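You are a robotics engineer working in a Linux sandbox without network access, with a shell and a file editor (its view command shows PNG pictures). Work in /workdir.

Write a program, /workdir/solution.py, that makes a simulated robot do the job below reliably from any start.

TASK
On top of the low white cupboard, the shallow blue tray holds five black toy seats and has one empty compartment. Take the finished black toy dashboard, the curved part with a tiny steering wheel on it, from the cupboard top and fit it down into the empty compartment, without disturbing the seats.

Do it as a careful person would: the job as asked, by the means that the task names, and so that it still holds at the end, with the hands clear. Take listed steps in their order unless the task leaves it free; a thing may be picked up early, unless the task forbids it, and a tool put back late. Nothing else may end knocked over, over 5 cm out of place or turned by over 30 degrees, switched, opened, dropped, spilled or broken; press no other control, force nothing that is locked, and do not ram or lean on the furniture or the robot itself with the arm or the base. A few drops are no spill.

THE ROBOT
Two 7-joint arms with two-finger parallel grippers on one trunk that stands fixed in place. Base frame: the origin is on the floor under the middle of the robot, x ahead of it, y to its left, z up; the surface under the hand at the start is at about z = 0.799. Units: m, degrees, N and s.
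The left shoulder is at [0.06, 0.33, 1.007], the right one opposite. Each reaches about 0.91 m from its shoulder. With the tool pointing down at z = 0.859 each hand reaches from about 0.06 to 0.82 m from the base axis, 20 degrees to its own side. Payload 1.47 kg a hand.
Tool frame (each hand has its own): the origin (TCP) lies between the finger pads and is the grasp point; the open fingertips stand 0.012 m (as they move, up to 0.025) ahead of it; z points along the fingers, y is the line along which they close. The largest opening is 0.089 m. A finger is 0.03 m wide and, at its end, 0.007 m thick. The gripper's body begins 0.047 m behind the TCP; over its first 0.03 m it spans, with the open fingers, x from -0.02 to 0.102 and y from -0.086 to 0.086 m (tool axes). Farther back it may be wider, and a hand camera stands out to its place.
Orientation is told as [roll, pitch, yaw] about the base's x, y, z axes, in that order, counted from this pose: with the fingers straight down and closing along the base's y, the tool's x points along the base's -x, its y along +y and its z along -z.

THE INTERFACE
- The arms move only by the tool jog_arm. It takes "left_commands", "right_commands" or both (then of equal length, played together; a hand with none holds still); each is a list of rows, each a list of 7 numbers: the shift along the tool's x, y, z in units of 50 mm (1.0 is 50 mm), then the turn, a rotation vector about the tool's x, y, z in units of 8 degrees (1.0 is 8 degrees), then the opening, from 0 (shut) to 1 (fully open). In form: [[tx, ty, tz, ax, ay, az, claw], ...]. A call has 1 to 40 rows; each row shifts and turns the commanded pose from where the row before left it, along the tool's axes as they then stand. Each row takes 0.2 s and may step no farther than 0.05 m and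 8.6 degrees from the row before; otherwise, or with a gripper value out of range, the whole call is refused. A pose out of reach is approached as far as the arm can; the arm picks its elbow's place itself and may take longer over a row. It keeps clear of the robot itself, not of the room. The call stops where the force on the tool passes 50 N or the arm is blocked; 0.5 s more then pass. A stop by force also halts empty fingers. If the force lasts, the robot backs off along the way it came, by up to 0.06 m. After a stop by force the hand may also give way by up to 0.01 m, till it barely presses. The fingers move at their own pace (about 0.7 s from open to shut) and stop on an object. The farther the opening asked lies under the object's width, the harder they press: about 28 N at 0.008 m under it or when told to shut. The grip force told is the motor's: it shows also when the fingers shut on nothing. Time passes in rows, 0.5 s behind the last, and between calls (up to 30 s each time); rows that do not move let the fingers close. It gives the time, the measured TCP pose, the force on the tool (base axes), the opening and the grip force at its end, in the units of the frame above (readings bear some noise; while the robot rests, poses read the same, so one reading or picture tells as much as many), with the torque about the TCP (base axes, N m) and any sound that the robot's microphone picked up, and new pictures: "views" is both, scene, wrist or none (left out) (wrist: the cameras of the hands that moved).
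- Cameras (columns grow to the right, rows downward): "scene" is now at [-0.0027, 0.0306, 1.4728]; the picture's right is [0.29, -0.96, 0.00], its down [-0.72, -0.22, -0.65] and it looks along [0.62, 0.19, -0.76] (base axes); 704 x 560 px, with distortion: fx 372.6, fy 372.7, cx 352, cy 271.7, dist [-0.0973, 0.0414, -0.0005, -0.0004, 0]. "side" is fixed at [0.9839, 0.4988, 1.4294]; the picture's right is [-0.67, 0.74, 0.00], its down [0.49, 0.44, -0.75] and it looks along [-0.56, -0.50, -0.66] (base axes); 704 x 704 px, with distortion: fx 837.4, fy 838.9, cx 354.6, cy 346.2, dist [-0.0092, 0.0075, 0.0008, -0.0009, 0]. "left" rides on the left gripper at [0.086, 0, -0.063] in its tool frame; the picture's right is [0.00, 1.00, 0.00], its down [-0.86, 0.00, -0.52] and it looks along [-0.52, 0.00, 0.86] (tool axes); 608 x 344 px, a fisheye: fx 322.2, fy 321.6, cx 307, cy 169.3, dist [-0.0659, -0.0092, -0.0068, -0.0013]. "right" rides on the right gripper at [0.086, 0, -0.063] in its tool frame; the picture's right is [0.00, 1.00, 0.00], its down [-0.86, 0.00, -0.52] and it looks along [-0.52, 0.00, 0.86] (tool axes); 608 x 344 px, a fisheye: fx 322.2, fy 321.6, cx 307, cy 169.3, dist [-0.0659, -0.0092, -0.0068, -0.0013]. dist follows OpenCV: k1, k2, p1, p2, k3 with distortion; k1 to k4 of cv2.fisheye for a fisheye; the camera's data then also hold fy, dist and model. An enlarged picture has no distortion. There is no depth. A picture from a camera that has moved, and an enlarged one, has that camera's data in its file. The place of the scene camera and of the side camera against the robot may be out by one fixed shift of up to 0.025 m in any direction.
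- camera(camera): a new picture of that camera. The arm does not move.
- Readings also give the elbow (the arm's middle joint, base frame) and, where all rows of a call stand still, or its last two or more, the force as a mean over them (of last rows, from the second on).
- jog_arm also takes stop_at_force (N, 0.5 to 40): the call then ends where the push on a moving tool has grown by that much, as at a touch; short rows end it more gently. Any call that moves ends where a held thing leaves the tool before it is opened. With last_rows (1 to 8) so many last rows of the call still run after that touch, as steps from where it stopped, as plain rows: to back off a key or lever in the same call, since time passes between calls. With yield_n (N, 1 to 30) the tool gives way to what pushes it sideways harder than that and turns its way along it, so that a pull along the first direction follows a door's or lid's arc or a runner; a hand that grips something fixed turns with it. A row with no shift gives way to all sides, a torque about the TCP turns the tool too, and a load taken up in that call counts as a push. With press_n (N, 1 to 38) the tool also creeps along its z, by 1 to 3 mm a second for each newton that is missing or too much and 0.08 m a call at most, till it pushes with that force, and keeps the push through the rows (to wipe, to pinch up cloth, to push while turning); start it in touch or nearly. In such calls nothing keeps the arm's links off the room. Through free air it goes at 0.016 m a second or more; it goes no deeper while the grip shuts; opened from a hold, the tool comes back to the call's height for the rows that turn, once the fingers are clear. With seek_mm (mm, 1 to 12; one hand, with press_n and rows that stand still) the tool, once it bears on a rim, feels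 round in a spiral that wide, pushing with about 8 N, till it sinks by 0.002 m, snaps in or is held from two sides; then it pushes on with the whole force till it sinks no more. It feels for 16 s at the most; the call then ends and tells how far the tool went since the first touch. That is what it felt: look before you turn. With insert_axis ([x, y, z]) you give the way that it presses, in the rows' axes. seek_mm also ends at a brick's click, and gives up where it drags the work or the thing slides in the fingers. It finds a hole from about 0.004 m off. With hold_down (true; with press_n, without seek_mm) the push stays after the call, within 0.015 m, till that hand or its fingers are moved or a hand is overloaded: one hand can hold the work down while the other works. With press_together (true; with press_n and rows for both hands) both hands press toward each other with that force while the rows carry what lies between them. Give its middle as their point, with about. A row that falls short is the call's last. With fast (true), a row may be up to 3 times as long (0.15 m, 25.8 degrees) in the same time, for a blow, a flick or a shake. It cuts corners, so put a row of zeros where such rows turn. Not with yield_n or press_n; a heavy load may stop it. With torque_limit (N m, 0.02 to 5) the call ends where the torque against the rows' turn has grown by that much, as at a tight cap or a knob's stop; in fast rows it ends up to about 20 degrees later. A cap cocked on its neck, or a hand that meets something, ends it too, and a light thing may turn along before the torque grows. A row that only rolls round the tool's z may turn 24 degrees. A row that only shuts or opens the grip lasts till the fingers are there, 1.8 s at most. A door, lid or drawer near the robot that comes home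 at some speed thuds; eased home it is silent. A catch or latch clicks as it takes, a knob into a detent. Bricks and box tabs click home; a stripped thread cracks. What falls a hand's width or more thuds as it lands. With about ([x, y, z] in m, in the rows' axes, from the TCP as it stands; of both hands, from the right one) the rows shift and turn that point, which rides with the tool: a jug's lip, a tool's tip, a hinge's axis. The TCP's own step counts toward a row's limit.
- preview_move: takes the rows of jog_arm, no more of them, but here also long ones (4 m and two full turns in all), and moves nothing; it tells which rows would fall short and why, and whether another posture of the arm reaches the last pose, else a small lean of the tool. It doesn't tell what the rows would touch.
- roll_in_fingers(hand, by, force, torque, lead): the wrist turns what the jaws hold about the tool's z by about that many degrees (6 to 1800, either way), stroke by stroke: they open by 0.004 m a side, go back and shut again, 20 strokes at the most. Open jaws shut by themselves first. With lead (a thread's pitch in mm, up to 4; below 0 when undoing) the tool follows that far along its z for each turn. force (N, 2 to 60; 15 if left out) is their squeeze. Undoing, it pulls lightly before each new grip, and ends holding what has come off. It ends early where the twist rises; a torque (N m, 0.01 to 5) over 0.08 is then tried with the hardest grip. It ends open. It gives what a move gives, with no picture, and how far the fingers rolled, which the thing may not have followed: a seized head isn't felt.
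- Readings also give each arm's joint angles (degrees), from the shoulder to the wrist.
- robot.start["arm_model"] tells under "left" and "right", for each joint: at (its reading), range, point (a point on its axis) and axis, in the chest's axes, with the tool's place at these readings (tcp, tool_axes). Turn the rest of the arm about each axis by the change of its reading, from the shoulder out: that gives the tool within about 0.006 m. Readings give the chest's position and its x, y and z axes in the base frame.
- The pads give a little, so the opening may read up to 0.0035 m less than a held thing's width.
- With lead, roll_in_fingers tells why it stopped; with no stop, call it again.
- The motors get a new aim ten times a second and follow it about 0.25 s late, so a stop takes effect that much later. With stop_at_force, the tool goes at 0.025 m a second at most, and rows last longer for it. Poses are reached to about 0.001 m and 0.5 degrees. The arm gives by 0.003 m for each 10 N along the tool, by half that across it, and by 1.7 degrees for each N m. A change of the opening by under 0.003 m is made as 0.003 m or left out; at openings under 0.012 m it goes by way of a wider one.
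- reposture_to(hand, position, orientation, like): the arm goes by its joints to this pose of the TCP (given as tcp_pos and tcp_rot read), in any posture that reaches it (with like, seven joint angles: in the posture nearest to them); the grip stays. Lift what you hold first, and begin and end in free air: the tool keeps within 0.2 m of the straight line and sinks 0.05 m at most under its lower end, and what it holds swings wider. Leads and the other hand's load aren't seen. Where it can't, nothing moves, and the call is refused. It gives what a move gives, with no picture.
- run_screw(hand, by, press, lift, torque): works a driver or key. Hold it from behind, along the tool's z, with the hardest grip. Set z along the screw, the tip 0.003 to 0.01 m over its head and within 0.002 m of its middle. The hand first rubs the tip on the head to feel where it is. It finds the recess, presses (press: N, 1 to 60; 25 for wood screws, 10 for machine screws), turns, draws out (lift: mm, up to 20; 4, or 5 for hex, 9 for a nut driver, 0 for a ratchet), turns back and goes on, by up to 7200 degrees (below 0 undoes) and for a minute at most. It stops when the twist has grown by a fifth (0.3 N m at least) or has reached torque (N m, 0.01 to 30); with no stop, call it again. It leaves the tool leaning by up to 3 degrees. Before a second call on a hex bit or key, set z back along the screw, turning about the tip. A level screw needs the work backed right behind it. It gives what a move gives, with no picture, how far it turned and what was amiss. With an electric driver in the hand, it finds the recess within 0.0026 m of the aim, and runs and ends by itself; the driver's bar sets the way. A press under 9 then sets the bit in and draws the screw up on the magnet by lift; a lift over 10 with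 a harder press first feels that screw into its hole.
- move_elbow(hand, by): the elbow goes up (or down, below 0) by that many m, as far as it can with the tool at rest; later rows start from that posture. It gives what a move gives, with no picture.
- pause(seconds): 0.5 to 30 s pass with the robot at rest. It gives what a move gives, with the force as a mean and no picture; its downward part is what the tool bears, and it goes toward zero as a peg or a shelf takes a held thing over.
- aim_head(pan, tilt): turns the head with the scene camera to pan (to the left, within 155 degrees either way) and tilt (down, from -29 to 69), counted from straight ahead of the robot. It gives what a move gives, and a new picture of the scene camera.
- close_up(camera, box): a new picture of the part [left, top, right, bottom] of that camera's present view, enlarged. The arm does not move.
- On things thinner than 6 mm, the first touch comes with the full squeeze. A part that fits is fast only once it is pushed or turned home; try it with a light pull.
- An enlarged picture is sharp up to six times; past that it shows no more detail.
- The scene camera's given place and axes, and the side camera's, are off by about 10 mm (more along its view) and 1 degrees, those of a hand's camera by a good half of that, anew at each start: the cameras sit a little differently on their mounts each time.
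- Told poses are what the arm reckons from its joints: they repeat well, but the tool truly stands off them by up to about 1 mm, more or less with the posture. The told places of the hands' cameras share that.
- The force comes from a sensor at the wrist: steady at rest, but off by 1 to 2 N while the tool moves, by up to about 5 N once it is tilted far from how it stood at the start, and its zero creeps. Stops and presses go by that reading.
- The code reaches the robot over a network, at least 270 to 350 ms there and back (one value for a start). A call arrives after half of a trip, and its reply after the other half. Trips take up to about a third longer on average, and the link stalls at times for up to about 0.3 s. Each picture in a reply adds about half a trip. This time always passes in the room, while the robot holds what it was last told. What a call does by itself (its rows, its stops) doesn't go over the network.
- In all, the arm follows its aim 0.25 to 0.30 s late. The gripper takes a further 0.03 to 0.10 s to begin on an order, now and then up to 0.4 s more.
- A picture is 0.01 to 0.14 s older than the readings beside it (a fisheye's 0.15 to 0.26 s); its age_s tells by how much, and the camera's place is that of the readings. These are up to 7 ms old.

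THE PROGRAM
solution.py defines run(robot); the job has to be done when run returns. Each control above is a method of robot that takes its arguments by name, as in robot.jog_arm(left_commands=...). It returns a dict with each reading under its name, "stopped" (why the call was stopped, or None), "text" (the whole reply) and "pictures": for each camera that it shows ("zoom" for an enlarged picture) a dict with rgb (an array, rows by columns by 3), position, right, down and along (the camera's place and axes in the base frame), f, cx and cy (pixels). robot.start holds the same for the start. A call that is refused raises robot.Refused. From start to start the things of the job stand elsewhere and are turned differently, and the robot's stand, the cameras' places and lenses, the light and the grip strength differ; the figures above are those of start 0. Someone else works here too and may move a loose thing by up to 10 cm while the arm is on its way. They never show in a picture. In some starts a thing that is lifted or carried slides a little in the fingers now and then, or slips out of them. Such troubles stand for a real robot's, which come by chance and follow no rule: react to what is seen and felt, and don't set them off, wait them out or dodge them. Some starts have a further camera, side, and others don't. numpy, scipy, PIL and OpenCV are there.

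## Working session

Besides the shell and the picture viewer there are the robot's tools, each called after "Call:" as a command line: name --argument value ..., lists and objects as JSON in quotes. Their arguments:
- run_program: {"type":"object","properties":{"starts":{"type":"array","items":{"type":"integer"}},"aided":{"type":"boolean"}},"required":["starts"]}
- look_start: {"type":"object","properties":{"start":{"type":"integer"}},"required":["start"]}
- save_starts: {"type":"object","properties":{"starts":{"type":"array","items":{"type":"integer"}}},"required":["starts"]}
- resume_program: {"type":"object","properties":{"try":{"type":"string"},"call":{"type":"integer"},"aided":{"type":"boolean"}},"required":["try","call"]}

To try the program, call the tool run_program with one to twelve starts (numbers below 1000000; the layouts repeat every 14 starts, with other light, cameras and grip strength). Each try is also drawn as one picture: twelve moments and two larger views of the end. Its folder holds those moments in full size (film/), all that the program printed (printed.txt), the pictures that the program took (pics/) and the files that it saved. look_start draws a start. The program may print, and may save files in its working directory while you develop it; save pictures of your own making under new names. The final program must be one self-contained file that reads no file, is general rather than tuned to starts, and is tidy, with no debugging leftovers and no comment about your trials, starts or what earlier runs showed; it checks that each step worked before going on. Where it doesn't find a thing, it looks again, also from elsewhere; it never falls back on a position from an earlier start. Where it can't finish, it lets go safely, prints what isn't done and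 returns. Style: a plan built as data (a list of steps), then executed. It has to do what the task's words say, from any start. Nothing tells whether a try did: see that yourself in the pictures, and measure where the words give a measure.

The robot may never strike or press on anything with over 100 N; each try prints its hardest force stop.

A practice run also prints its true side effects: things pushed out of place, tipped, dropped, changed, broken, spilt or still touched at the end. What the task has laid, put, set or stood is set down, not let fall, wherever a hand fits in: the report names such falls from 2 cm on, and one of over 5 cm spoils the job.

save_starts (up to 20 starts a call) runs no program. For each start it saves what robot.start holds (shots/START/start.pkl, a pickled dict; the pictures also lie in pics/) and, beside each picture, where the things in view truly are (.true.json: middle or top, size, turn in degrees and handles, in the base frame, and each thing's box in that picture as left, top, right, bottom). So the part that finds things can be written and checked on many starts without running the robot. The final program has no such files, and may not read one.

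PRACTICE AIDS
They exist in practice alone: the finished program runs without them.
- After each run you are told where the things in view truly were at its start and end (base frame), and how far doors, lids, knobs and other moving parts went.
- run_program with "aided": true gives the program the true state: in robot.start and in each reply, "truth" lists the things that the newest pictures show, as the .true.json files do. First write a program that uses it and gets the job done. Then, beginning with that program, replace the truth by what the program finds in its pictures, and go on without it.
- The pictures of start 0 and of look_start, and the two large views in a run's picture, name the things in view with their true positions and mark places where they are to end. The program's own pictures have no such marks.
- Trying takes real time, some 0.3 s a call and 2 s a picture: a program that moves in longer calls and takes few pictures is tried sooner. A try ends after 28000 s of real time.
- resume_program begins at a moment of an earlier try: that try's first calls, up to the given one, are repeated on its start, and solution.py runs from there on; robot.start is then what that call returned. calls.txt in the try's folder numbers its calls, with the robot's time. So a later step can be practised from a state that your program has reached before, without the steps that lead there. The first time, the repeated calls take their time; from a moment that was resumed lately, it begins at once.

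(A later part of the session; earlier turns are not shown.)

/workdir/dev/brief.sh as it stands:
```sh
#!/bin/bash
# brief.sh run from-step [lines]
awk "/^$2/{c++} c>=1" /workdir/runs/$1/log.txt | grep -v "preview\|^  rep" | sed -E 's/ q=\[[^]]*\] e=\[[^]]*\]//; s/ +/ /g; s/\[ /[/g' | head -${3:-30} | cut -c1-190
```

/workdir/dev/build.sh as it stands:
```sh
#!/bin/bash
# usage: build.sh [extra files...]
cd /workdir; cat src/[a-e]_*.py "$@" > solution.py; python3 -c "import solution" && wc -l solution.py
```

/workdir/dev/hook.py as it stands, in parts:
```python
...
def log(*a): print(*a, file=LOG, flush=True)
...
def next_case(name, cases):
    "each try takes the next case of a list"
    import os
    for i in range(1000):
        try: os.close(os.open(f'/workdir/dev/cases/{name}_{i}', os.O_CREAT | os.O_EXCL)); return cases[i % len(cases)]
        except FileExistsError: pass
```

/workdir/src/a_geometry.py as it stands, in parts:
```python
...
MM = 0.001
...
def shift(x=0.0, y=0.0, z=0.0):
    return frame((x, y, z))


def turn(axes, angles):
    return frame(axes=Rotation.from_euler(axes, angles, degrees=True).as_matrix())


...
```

```bash
cd /workdir; cat > dev/x_moved.py <<'E'

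# ---- experiment: act as if a thing had been moved, by shifting what the program believes
MOVES=[('measure_the_dashboard','part',(-70,70,40)),('measure_the_dashboard','part',(0,-30,15)),('spot_the_dashboard','part',(-100,0,0)),
       ('measure_the_dashboard','tray',(0,100,10)),('measure_the_dashboard','tray',(20,-20,0)),('measure_the_dashboard','tray',(0,62,0)),
       ('measure_the_tray','tray',(41,0,0)),('reach_for_it','part',(6,6,4)),('measure_the_dashboard','tray',(-8,9,3)),('measure_the_tray','tray',(0,-12,0))]
_case=next_case('moved',MOVES); print('CASE',_case); _pending=[True]
def _shifted(step):
    def g(job):
        step.action(job)
        if step.action.__name__==_case[0] and _pending:
            _pending.pop(); dx,dy,yaw=_case[2]; log('MOVED',_case)
            old=job.part if _case[1]=='part' else job.tray
            new=shift(*old[:3,3])@shift(dx*MM,dy*MM)@turn('z',yaw)@shift(*-old[:3,3])@old
            if _case[1]=='part': job.part=new
            else: job.tray=job.room.tray=new
    return step._replace(action=g)
PLAN=[_shifted(s) for s in PLAN]
E
dev/build.sh dev/hook.py dev/x_moved.py; rm -f dev/cases/moved_*
```

```text
CASE ('measure_the_dashboard', 'part', (-70, 70, 40))
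1262 solution.py
```

Call:
run_program --starts '[0,1,2,3,4,5,6,7,9,10]'

```text
start 0: the program ran to its end; ended at 197 s after 96 calls; force stops 0; side effects: none; picture: runs/035_start0/film.png
truly, at the start (base frame, m): finished toy dashboard middle [0.665, 0.235, 0.804], turned 151.0 degrees; front right cell of the blue packing tray top [0.74, -0.002, 0.802], turned -90.0 degrees; yellow weighing dish middle [0.651, 0.32, 0.81], turned -86.0 degrees; tape dispenser middle [0.79, 0.32, 0.836], turned -80.0 degrees; parts bin middle [0.69, -0.2, 0.862], turned -93.0 degrees; lot card middle [0.51, 0.66, 0.761], turned -94.0 degrees; toy rear seat middle [0.741, 0.126, 0.809], turned -90.0 degrees; toy rear seat middle [0.741, 0.064, 0.809], turned -90.0 degrees; toy rear seat middle [0.782, 0.126, 0.809], turned -90.0 degrees; toy rear seat middle [0.782, 0.002, 0.809], turned -90.0 degrees; fume fan cord middle [0.735, 0.649, 0.768]; blue packing tray middle [0.761, 0.06, 0.808], turned -90.0 degrees; toy rear seat middle [0.782, 0.064, 0.809], turned -90.0 degrees
truly, at the end (base frame, m): finished toy dashboard middle [0.74, -0.002, 0.806], turned 90.0 degrees; front right cell of the blue packing tray top [0.74, -0.002, 0.802], turned -90.0 degrees; toy rear seat middle [0.741, 0.064, 0.809], turned -90.0 degrees; toy rear seat middle [0.741, 0.126, 0.809], turned -90.0 degrees; blue packing tray middle [0.761, 0.06, 0.808], turned -90.0 degrees; toy rear seat middle [0.782, 0.064, 0.809], turned -90.0 degrees; toy rear seat middle [0.782, 0.126, 0.809], turned -90.0 degrees; toy rear seat middle [0.782, 0.002, 0.809], turned -90.0 degrees; yellow weighing dish middle [0.651, 0.32, 0.81], turned -86.0 degrees; parts bin middle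 [0.69, -0.2, 0.862], turned -93.0 degrees; tape dispenser middle [0.79, 0.32, 0.836], turned -80.0 degrees
truly, parts that move: left supply cupboard door turns from 0 (shut) to 108 (open) degrees: 0 at the start, 0 to 0 on the way, 0 at the end
CASE ('measure_the_dashboard', 'tray', (20, -20, 0))
Could not measure the tray: the tray is not where it was seen
Done: the dashboard lies in the compartment.

start 1: the program ran to its end; ended at 128 s after 62 calls; force stops 0; side effects: none; picture: runs/035_start1/film.png
truly, at the start (base frame, m): finished toy dashboard middle [0.59, -0.033, 0.804], turned 4.0 degrees; front right cell of the blue packing tray top [0.739, -0.067, 0.802], turned -90.0 degrees; parts bin middle [0.74, -0.2, 0.862], turned -93.0 degrees; yellow weighing dish middle [0.65, 0.255, 0.81], turned -86.0 degrees; toy rear seat middle [0.74, 0.061, 0.809], turned -90.0 degrees; toy rear seat middle [0.781, -0.063, 0.809], turned -90.0 degrees; toy rear seat middle [0.74, -0.001, 0.809], turned -90.0 degrees; toy rear seat middle [0.781, 0.061, 0.809], turned -90.0 degrees; blue packing tray middle [0.76, -0.005, 0.808], turned -90.0 degrees; toy rear seat middle [0.781, -0.001, 0.809], turned -90.0 degrees
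truly, at the end (base frame, m): finished toy dashboard middle [0.738, -0.065, 0.806], turned 70.0 degrees; front right cell of the blue packing tray top [0.739, -0.067, 0.802], turned -90.0 degrees; toy rear seat middle [0.74, 0.061, 0.809], turned -90.0 degrees; toy rear seat middle [0.74, -0.001, 0.809], turned -90.0 degrees; blue packing tray middle [0.76, -0.005, 0.808], turned -90.0 degrees; toy rear seat middle [0.781, 0.061, 0.809], turned -90.0 degrees; toy rear seat middle [0.781, -0.001, 0.809], turned -90.0 degrees; toy rear seat middle [0.781, -0.063, 0.809], turned -90.0 degrees; yellow weighing dish middle [0.65, 0.255, 0.81], turned -86.0 degrees; parts bin middle [0.74, -0.2, 0.862], turned -93.0 degrees
truly, parts that move: right supply cupboard door turns from 0 (shut) to 108 (open) degrees: 0 at the start, 0 to 0 on the way, 0 at the end
CASE ('measure_the_tray', 'tray', (0, -12, 0))
Done: the dashboard lies in the compartment.

start 2: the program ran to its end; ended at 118 s after 56 calls; force stops 0; side effects: none; picture: runs/035_start2/film.png
truly, at the start (base frame, m): finished toy dashboard middle [0.533, 0.043, 0.804], turned -55.0 degrees; front right cell of the blue packing tray top [0.689, -0.037, 0.802], turned -90.0 degrees; parts bin middle [0.69, -0.2, 0.862], turned -93.0 degrees; yellow weighing dish middle [0.6, 0.285, 0.81], turned -86.0 degrees; toy rear seat middle [0.69, 0.029, 0.809], turned -90.0 degrees; toy rear seat middle [0.731, -0.033, 0.809], turned -90.0 degrees; blue packing tray middle [0.71, 0.025, 0.808], turned -90.0 degrees; toy rear seat middle [0.69, 0.091, 0.809], turned -90.0 degrees; toy rear seat middle [0.731, 0.029, 0.809], turned -90.0 degrees; toy rear seat middle [0.731, 0.091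, 0.809], turned -90.0 degrees
truly, at the end (base frame, m): finished toy dashboard middle [0.689, -0.039, 0.806], turned -103.0 degrees; front right cell of the blue packing tray top [0.689, -0.037, 0.802], turned -90.0 degrees; toy rear seat middle [0.69, 0.029, 0.809], turned -90.0 degrees; toy rear seat middle [0.69, 0.091, 0.809], turned -90.0 degrees; blue packing tray middle [0.71, 0.025, 0.808], turned -90.0 degrees; toy rear seat middle [0.731, 0.029, 0.809], turned -90.0 degrees; toy rear seat middle [0.731, 0.091, 0.809], turned -90.0 degrees; toy rear seat middle [0.731, -0.033, 0.809], turned -90.0 degrees; yellow weighing dish middle [0.6, 0.285, 0.81], turned -86.0 degrees; parts bin middle [0.69, -0.2, 0.862], turned -93.0 degrees
truly, parts that move: right supply cupboard door turns from 0 (shut) to 108 (open) degrees: 0 at the start, 0 to 0 on the way, 0 at the end; left supply cupboard door turns from 0 (shut) to 108 (open) degrees: 0 at the start, 0 to 0 on the way, 0 at the end
CASE ('measure_the_dashboard', 'tray', (-8, 9, 3))
Done: the dashboard lies in the compartment.

start 3: the program ran to its end; ended at 135 s after 67 calls; force stops 0; side effects: none; picture: runs/035_start3/film.png
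truly, at the start (base frame, m): finished toy dashboard middle [0.574, 0.23, 0.804], turned 111.0 degrees; front right cell of the blue packing tray top [0.739, -0.01, 0.802], turned -90.0 degrees; yellow weighing dish middle [0.65, 0.312, 0.81], turned -86.0 degrees
truly, at the end (base frame, m): finished toy dashboard middle [0.74, -0.01, 0.806], turned 90.0 degrees; front right cell of the blue packing tray top [0.739, -0.01, 0.802], turned -90.0 degrees; toy rear seat middle [0.74, 0.056, 0.809], turned -90.0 degrees; toy rear seat middle [0.74, 0.118, 0.809], turned -90.0 degrees; blue packing tray middle [0.76, 0.052, 0.808], turned -90.0 degrees; toy rear seat middle [0.781, 0.056, 0.809], turned -90.0 degrees; toy rear seat middle [0.781, 0.118, 0.809], turned -90.0 degrees; toy rear seat middle [0.781, -0.006, 0.809], turned -90.0 degrees; yellow weighing dish middle [0.65, 0.312, 0.81], turned -86.0 degrees; tape dispenser middle [0.84, 0.27, 0.836], turned -80.0 degrees; parts bin middle [0.74, -0.25, 0.862], turned -93.0 degrees
truly, parts that move: left supply cupboard door turns from 0 (shut) to 108 (open) degrees: 0 at the start, 0 to 0 on the way, 0 at the end
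CASE ('measure_the_dashboard', 'part', (0, -30, 15))
Could not take it: the dashboard has been moved
Done: the dashboard lies in the compartment.

start 4: the program ran to its end; ended at 138 s after 69 calls; force stops 0; side effects: none; picture: runs/035_start4/film.png
truly, at the start (base frame, m): finished toy dashboard middle [0.584, 0.19, 0.804], turned 52.0 degrees; front right cell of the blue packing tray top [0.689, 0.064, 0.802], turned -90.0 degrees; yellow weighing dish middle [0.6, 0.386, 0.81], turned -86.0 degrees; toy rear seat middle [0.69, 0.192, 0.809], turned -90.0 degrees; parts bin middle [0.69, -0.2, 0.862], turned -93.0 degrees; tape dispenser middle [0.79, 0.32, 0.836], turned -80.0 degrees; toy rear seat middle [0.731, 0.192, 0.809], turned -90.0 degrees; toy rear seat middle [0.69, 0.13, 0.809], turned -90.0 degrees; blue packing tray middle [0.71, 0.126, 0.808], turned -90.0 degrees; toy rear seat middle [0.731, 0.13, 0.809], turned -90.0 degrees; lot card middle [0.51, 0.66, 0.761], turned -94.0 degrees; toy rear seat middle [0.731, 0.068, 0.809], turned -90.0 degrees; fume fan cord middle [0.735, 0.649, 0.768]
truly, at the end (base frame, m): finished toy dashboard middle [0.69, 0.064, 0.806], turned 90.0 degrees; front right cell of the blue packing tray top [0.689, 0.064, 0.802], turned -90.0 degrees; toy rear seat middle [0.69, 0.13, 0.809], turned -90.0 degrees; toy rear seat middle [0.69, 0.192, 0.809], turned -90.0 degrees; blue packing tray middle [0.71, 0.126, 0.808], turned -90.0 degrees; toy rear seat middle [0.731, 0.13, 0.809], turned -90.0 degrees; toy rear seat middle [0.731, 0.192, 0.809], turned -90.0 degrees; toy rear seat middle [0.731, 0.068, 0.809], turned -90.0 degrees; yellow weighing dish middle [0.6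, 0.386, 0.81], turned -86.0 degrees; tape dispenser middle [0.79, 0.32, 0.836], turned -80.0 degrees; parts bin middle [0.69, -0.2, 0.862], turned -93.0 degrees
truly, parts that move: left supply cupboard door turns from 0 (shut) to 108 (open) degrees: 0 at the start, 0 to 0 on the way, 0 at the end
CASE ('measure_the_dashboard', 'part', (-70, 70, 40))
Could not take it: the dashboard has been moved
Done: the dashboard lies in the compartment.

start 5: the program ran to its end; ended at 196 s after 93 calls; force stops 0; side effects: none; picture: runs/035_start5/film.png
truly, at the start (base frame, m): finished toy dashboard middle [0.54, 0.052, 0.804], turned -167.0 degrees; front right cell of the blue packing tray top [0.689, -0.042, 0.802], turned -90.0 degrees; parts bin middle [0.69, -0.2, 0.862], turned -93.0 degrees; yellow weighing dish middle [0.6, 0.28, 0.81], turned -86.0 degrees; toy rear seat middle [0.69, 0.024, 0.809], turned -90.0 degrees; toy rear seat middle [0.731, -0.038, 0.809], turned -90.0 degrees; blue packing tray middle [0.71, 0.02, 0.808], turned -90.0 degrees; toy rear seat middle [0.731, 0.024, 0.809], turned -90.0 degrees
truly, at the end (base frame, m): finished toy dashboard middle [0.689, -0.044, 0.806], turned -104.0 degrees; front right cell of the blue packing tray top [0.689, -0.042, 0.802], turned -90.0 degrees; toy rear seat middle [0.69, 0.024, 0.809], turned -90.0 degrees; toy rear seat middle [0.69, 0.086, 0.809], turned -90.0 degrees; blue packing tray middle [0.71, 0.02, 0.808], turned -90.0 degrees; toy rear seat middle [0.731, 0.024, 0.809], turned -90.0 degrees; toy rear seat middle [0.731, 0.086, 0.809], turned -90.0 degrees; toy rear seat middle [0.731, -0.038, 0.809], turned -90.0 degrees; yellow weighing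 dish middle [0.6, 0.28, 0.81], turned -86.0 degrees; parts bin middle [0.69, -0.2, 0.862], turned -93.0 degrees
truly, parts that move: left supply cupboard door turns from 0 (shut) to 108 (open) degrees: 0 at the start, 0 to 0 on the way, 0 at the end; right supply cupboard door turns from 0 (shut) to 108 (open) degrees: 0 at the start, 0 to 0 on the way, 0 at the end
CASE ('measure_the_dashboard', 'tray', (0, 62, 0))
Could not measure the tray: the tray is not where it was seen
Done: the dashboard lies in the compartment.

start 6: the program ran to its end; ended at 276 s after 121 calls; force stops 0; side effects: none; picture: runs/035_start6/film.png
truly, at the start (base frame, m): finished toy dashboard middle [0.606, 0.187, 0.804], turned 129.0 degrees; front right cell of the blue packing tray top [0.757, -0.002, 0.802], turned -90.0 degrees; parts bin middle [0.69, -0.2, 0.862], turned -93.0 degrees; yellow weighing dish middle [0.668, 0.32, 0.81], turned -86.0 degrees
truly, at the end (base frame, m): finished toy dashboard middle [0.757, -0.002, 0.806], turned 91.0 degrees; front right cell of the blue packing tray top [0.757, -0.002, 0.802], turned -90.0 degrees; toy rear seat middle [0.758, 0.064, 0.809], turned -90.0 degrees; toy rear seat middle [0.758, 0.126, 0.809], turned -90.0 degrees; blue packing tray middle [0.778, 0.06, 0.808], turned -90.0 degrees; toy rear seat middle [0.799, 0.064, 0.809], turned -90.0 degrees; toy rear seat middle [0.799, 0.126, 0.809], turned -90.0 degrees; toy rear seat middle [0.799, 0.002, 0.809], turned -90.0 degrees; yellow weighing dish middle [0.668, 0.32, 0.81], turned -86.0 degrees; parts bin middle [0.69, -0.2, 0.862], turned -93.0 degrees; tape dispenser middle [0.79, 0.32, 0.836], turned -80.0 degrees
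truly, parts that move: left supply cupboard door turns from 0 (shut) to 108 (open) degrees: 0 at the start, 0 to 0 on the way, 0 at the end
CASE ('measure_the_tray', 'tray', (41, 0, 0))
Could not fit it into the compartment: the tray is not where it was seen
Could not see it seated: the tray is not where it was seen
Could not reach for it: it lay too close to other things, and has been pushed clear
Done: the dashboard lies in the compartment.

start 7: the program ran to its end; ended at 188 s after 93 calls; force stops 0; side effects: none; picture: runs/035_start7/film.png
truly, at the start (base frame, m): finished toy dashboard middle [0.68, 0.228, 0.804], turned 50.0 degrees; front right cell of the blue packing tray top [0.731, -0.002, 0.802], turned -90.0 degrees; yellow weighing dish middle [0.642, 0.32, 0.81], turned -86.0 degrees; parts bin middle [0.69, -0.2, 0.862], turned -93.0 degrees; toy rear seat middle [0.732, 0.126, 0.809], turned -90.0 degrees
truly, at the end (base frame, m): finished toy dashboard middle [0.731, -0.002, 0.806], turned 90.0 degrees; front right cell of the blue packing tray top [0.731, -0.002, 0.802], turned -90.0 degrees; toy rear seat middle [0.732, 0.064, 0.809], turned -90.0 degrees; toy rear seat middle [0.732, 0.126, 0.809], turned -90.0 degrees; blue packing tray middle [0.752, 0.06, 0.808], turned -90.0 degrees; toy rear seat middle [0.773, 0.064, 0.809], turned -90.0 degrees; toy rear seat middle [0.773, 0.126, 0.809], turned -90.0 degrees; toy rear seat middle [0.773, 0.002, 0.809], turned -90.0 degrees; yellow weighing dish middle [0.642, 0.32, 0.81], turned -86.0 degrees; parts bin middle [0.69, -0.2, 0.862], turned -93.0 degrees; tape dispenser middle [0.79, 0.32, 0.836], turned -80.0 degrees
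truly, parts that move: left supply cupboard door turns from 0 (shut) to 108 (open) degrees: 0 at the start, 0 to 0 on the way, 0 at the end
CASE ('measure_the_dashboard', 'tray', (0, 100, 10))
Could not measure the tray: the tray is not where it was seen
Done: the dashboard lies in the compartment.

start 9: the program ran to its end; ended at 135 s after 67 calls; force stops 0; side effects: none; picture: runs/035_start9/film.png
truly, at the start (base frame, m): finished toy dashboard middle [0.619, 0.207, 0.804], turned 82.0 degrees; front right cell of the blue packing tray top [0.781, -0.002, 0.802], turned -90.0 degrees; yellow weighing dish middle [0.692, 0.32, 0.81], turned -86.0 degrees; parts bin middle [0.69, -0.2, 0.862], turned -93.0 degrees
truly, at the end (base frame, m): finished toy dashboard middle [0.782, -0.003, 0.806], turned 91.0 degrees; front right cell of the blue packing tray top [0.781, -0.002, 0.802], turned -90.0 degrees; toy rear seat middle [0.782, 0.064, 0.809], turned -90.0 degrees; toy rear seat middle [0.782, 0.126, 0.809], turned -90.0 degrees; blue packing tray middle [0.802, 0.06, 0.808], turned -90.0 degrees; toy rear seat middle [0.823, 0.064, 0.809], turned -90.0 degrees; toy rear seat middle [0.823, 0.126, 0.809], turned -90.0 degrees; toy rear seat middle [0.823, 0.002, 0.809], turned -90.0 degrees; yellow weighing dish middle [0.692, 0.32, 0.81], turned -86.0 degrees; parts bin middle [0.69, -0.2, 0.862], turned -93.0 degrees; tape dispenser middle [0.79, 0.32, 0.836], turned -80.0 degrees
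truly, parts that move: left supply cupboard door turns from 0 (shut) to 108 (open) degrees: 0 at the start, 0 to 0 on the way, 0 at the end
CASE ('reach_for_it', 'part', (6, 6, 4))
Could not take it: the dashboard has been moved
Done: the dashboard lies in the compartment.

start 10: the program ran to its end; ended at 127 s after 58 calls; force stops 0; side effects: none; picture: runs/035_start10/film.png
truly, at the start (base frame, m): finished toy dashboard middle [0.58, 0.162, 0.804], turned -64.0 degrees; front right cell of the blue packing tray top [0.829, -0.002, 0.802], turned -90.0 degrees; yellow weighing dish middle [0.74, 0.32, 0.81], turned -86.0 degrees
truly, at the end (base frame, m): finished toy dashboard middle [0.829, -0.005, 0.806], turned -104.0 degrees; front right cell of the blue packing tray top [0.829, -0.002, 0.802], turned -90.0 degrees; toy rear seat middle [0.83, 0.126, 0.809], turned -90.0 degrees; toy rear seat middle [0.83, 0.064, 0.809], turned -90.0 degrees; blue packing tray middle [0.85, 0.06, 0.808], turned -90.0 degrees; toy rear seat middle [0.871, 0.126, 0.809], turned -90.0 degrees; toy rear seat middle [0.871, 0.064, 0.809], turned -90.0 degrees; yellow weighing dish middle [0.74, 0.32, 0.81], turned -86.0 degrees; toy rear seat middle [0.871, 0.002, 0.809], turned -90.0 degrees; parts bin middle [0.74, -0.2, 0.862], turned -93.0 degrees; tape dispenser middle [0.84, 0.32, 0.836], turned -80.0 degrees
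truly, parts that move: left supply cupboard door turns from 0 (shut) to 108 (open) degrees: 0 at the start, 0 to 0 on the way, 0 at the end
CASE ('spot_the_dashboard', 'part', (-100, 0, 0))
Done: the dashboard lies in the compartment.
```

```bash
cd /workdir; dev/brief.sh 035_start1 fit_it_in 24; echo; dev/brief.sh 035_start6 fit_it_in 45 | cut -c1-150
```

```text
fit_it_in
 jog t=68.8 n=5 [735.9 -74.7 853.5] w=55.6 g=18.0 F=[-1.7, 0.0, -1.4] 
 jog t=70.0 n=2 [736.7 -73.4 850.8] w=55.6 g=18.7 F=[-1.8, -0.4, -1.2] 
 pause [-1.7, -0.2, -1.2] [736.7 -73.3 850.8]
 fit tray s=0.73 [758.8 -11.2 805.4] [0. 0. 90.1] d=[5.9 2. 4.9] [-0. -0. 0.] 
 fit faint s=0.56 [743.7 -78.7 822.9] [0.3 1. 70.3] d=[-0.1 0. -0.1] [0.1 1.1 0.1] None
 off placing [4.9 2.3 2.3] [0.1 -0.2 0. ] in cell [-4.4 -2.5] depth -1.1
 jog t=74.7 n=5 [733.6 -69.8 854. ] w=55.6 g=18.4 F=[-1.9, -0.4, -1.4] 
 jog t=76.4 n=4 [733.7 -68.5 848.1] w=55.6 g=18.8 F=[-2.2, -0.5, -0.9] 
 pause [-2.1, -0.4, -1.1] [733.8 -68.4 848.3]
 fit tray s=0.93 [760.8 -5.5 800.5] [0. 0. 90.] d=[5.7 -2.1 -4.9] [0. 0. -0.1] 
 fit faint s=0.50 [740.8 -74.1 820.3] [0. 0.6 70.2] d=[-0.1 0. -0.5] [-0. 0.8 0.1] None
 off placing [4.9 5.9 -2.2] [0.2 -0.1 0. ] in cell [-5.5 2.4] depth -3.5
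 jog t=81.0 n=5 [736. -63.4 849.1] w=55.6 g=18.5 F=[-1.9, -0.3, -0.9] 
 jog t=82.9 n=5 [736.4 -62.2 841.9] w=55.6 g=18.5 F=[-1.5, -0.1, -1.3] 
 pause [-1.7, -0.1, -1.0] [736.4 -62.3 842.3]
 fit tray s=0.97 [761.1 -5.5 800.3] [0. 0. 90.1] d=[0. -0.3 -0.3] [0. 0. 0.] 
 fit faint s=0.46 [743.4 -68. 814.8] [0.5 0.1 70.1] d=[-0.1 0.1 -0. ] [0.5 0.3 -0.1] None
 off placing [-0.4 -0.5 0.1] [0.2 -0.1 0. ] in cell [0.5 -0.1] depth 1.5
 jog t=87.3 n=3 [736.6 -62.7 842. ] w=61.1 g=0.0 F=[-1.7, -0.3, -1.3] 
 jog t=89.0 n=4 [736.6 -62.5 882.2] w=61.1 g=0.0 F=[-2.0, -0.3, -1.0] 
see_it_seated
 jog t=90.8 n=4 [736.4 -62.6 969. ] w=61.1 g=0.1 F=[-1.5, -0.5, -1.6] 
 jog t=92.7 n=3 [736.4 -62.6 968.9] w=88.9 g=0.1 F=[-1.6, -0.4, -1.6] 

fit_it_in
 jog t=72.0 n=7 [799.4 -0.2 854.5] w=55.2 g=17.8 F=[-0.1, 0.5, 0.5] 
 jog t=73.3 n=2 [799.6 -1.4 849.5] w=55.2 g=17.8 F=[-0.6, 0.6, 0.7] 
 pause [-0.6, 0.5, 0.8] [799.6 -1.3 849.5]
 fit tray s=0.23 [819.9 59.2 799.8] [0. 0. 89.9] d=[0. -0.6 -0.1] [0. 0. -0.4] 
 SETBACK the tray is not where it was seen
 jog t=76.6 n=2 [799.8 -0.6 854.3] w=55.2 g=17.6 F=[-0.5, 0.4, 0.5] 
 jog t=81.3 n=19 [604.3 185.4 854.4] w=55.2 g=18.4 F=[0.3, 0.4, 0.1] 
 jog t=83.5 n=2 [603.7 185.6 829.5] w=55.2 g=17.8 F=[0.0, 0.3, 0.3] 
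 jog t=85.3 n=3 [603.7 185.4 829.6] w=61.7 g=0.0 F=[-0.2, 0.4, 0.5] 
 jog t=87.2 n=5 [603.5 185.7 969.7] w=61.7 g=0.1 F=[-0.3, 0.4, 0.3] 
see_it_seated
 jog t=89.1 n=3 [603.6 185.6 969.5] w=88.3 g=0.1 F=[-0.4, 0.5, 0.4] 
 jog t=92.0 n=10 [763. 14.2 984.4] w=88.3 g=0.0 F=[-0.5, 0.6, 0.8] 
 jog t=96.3 n=6 [635.6 71.6 953.7] w=88.3 g=0.1 F=[-0.6, 0.8, 0.9] 
 fit tray s=0.29 [818.5 59.4 799.1] [0. 0. 91.5] d=[0.2 0.7 -0.8] [0. 0. 1.3] 
 SETBACK the tray is not where it was seen
 jog t=98.8 n=2 [635.6 71.7 969.6] w=88.3 g=0.1 F=[-0.5, 0.7, 0.9] 
measure_the_dashboard
 jog t=101.0 n=7 [569.3 198.2 982.1] w=88.3 g=0.1 F=[-0.4, 0.3, 0.8] 
 fit part s=0.95 [608. 185.8 799.9] [-0. 0. 129.3] d=[0.3 0.1 -0. ] [-0. 0. -2.7] None
 fit part s=0.19 [609. 187. 799.9] [0. 0. 132.5] d=[0.6 -1.4 0. ] [0. 0. 0.5] None
 fit part s=0.22 [607.9 185.8 799.9] [-0. 0. -49.2] d=[-0.3 -0.2 -0. ] [-0. 0. -1.2] None
 fit part s=0.36 [605.9 184. 799.9] [0. 0. -48.3] d=[-0.4 -2.9 0. ] [0. 0. -0.3] None
reach_for_it
 push [-15. -26.] (35.5, '[619.5 198.6 836.4] [180. -25. -34.7]', array([-16.5, -28.6]), 9.0) cpu=5.9
 push [-0. -30.] (35.8, '[612.1 202.9 836.4] [180. -25. 5.3]', array([0., -33.]), 9.0) cpu=6.0
 push [-26. -15.] (35.8, '[628.9 194.4 836.4] [180. -25. -54.7]', array([-28.6, -16.5]), 9.0) cpu=5.7
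 push [-30. 0.] (35.1, '[636.7 183.4 836.4] [180. -25. -74.7]', array([-33., 0.]), 9.0) cpu=7.8
 push [15. -26.] (35.7, '[581.7 215.7 835.1] [180. -50. 25.3]', array([16.5, -28.6]), 8.8) cpu=6.1
 jog t=134.6 n=3 [569.5 197.7 982.2] w=0.0 g=19.5 F=[-0.3, 0.2, 0.9] 
 jog t=136.4 n=4 [569.3 197.1 1079.6] w=0.0 g=19.0 F=[-0.2, 0.3, 0.3] 
 jog t=141.3 n=4 [612.2 204.6 986. ] w=0.0 g=19.3 F=[-0.5, 0.1, 0.7] 
 jog t=143.2 n=5 [612.6 204.7 861.2] w=0.0 g=19.1 F=[0.1, 0.5, 0.8] 
 jog t=150.3 n=31 [612. 171.7 836.4] w=0.0 g=19.9 F=[0.0, 0.4, 0.6] 
 jog t=151.9 n=4 [611.5 205.1 876.2] w=0.0 g=19.1 F=[-0.1, 0.0, 0.4] 
 SETBACK it lay too close to other things, and has been pushed clear
 jog t=153.7 n=4 [612.1 204.5 969.8] w=0.0 g=19.2 F=[0.1, 0.2, 0.4] 
survey
 jog t=155.8 n=3 [612.1 204.3 969.8] w=88.7 g=0.0 F=[0.0, 0.3, 0.6] 
 jog t=157.9 n=6 [717.9 97. 976.2] w=88.7 g=0.2 F=[-0.4, 0.6, 0.9] 
 jog t=161.7 n=11 [653.7 149. 988.8] w=88.7 g=0.0 F=[-0.5, 0.6, 0.9] 
 jog t=167.1 n=19 [626.9 75. 989.7] w=88.7 g=0.0 F=[-0.1, 0.7, 0.8] 
 jog t=171.1 n=12 [515.6 49.1 1054.4] w=88.7 g=0.2 F=[-0.3, 0.5, 0.9] 
 jog t=172.9 n=5 [538.4 112.1 1056.3] w=88.7 g=0.1 F=[-0.4, 0.5, 0.6] 
```

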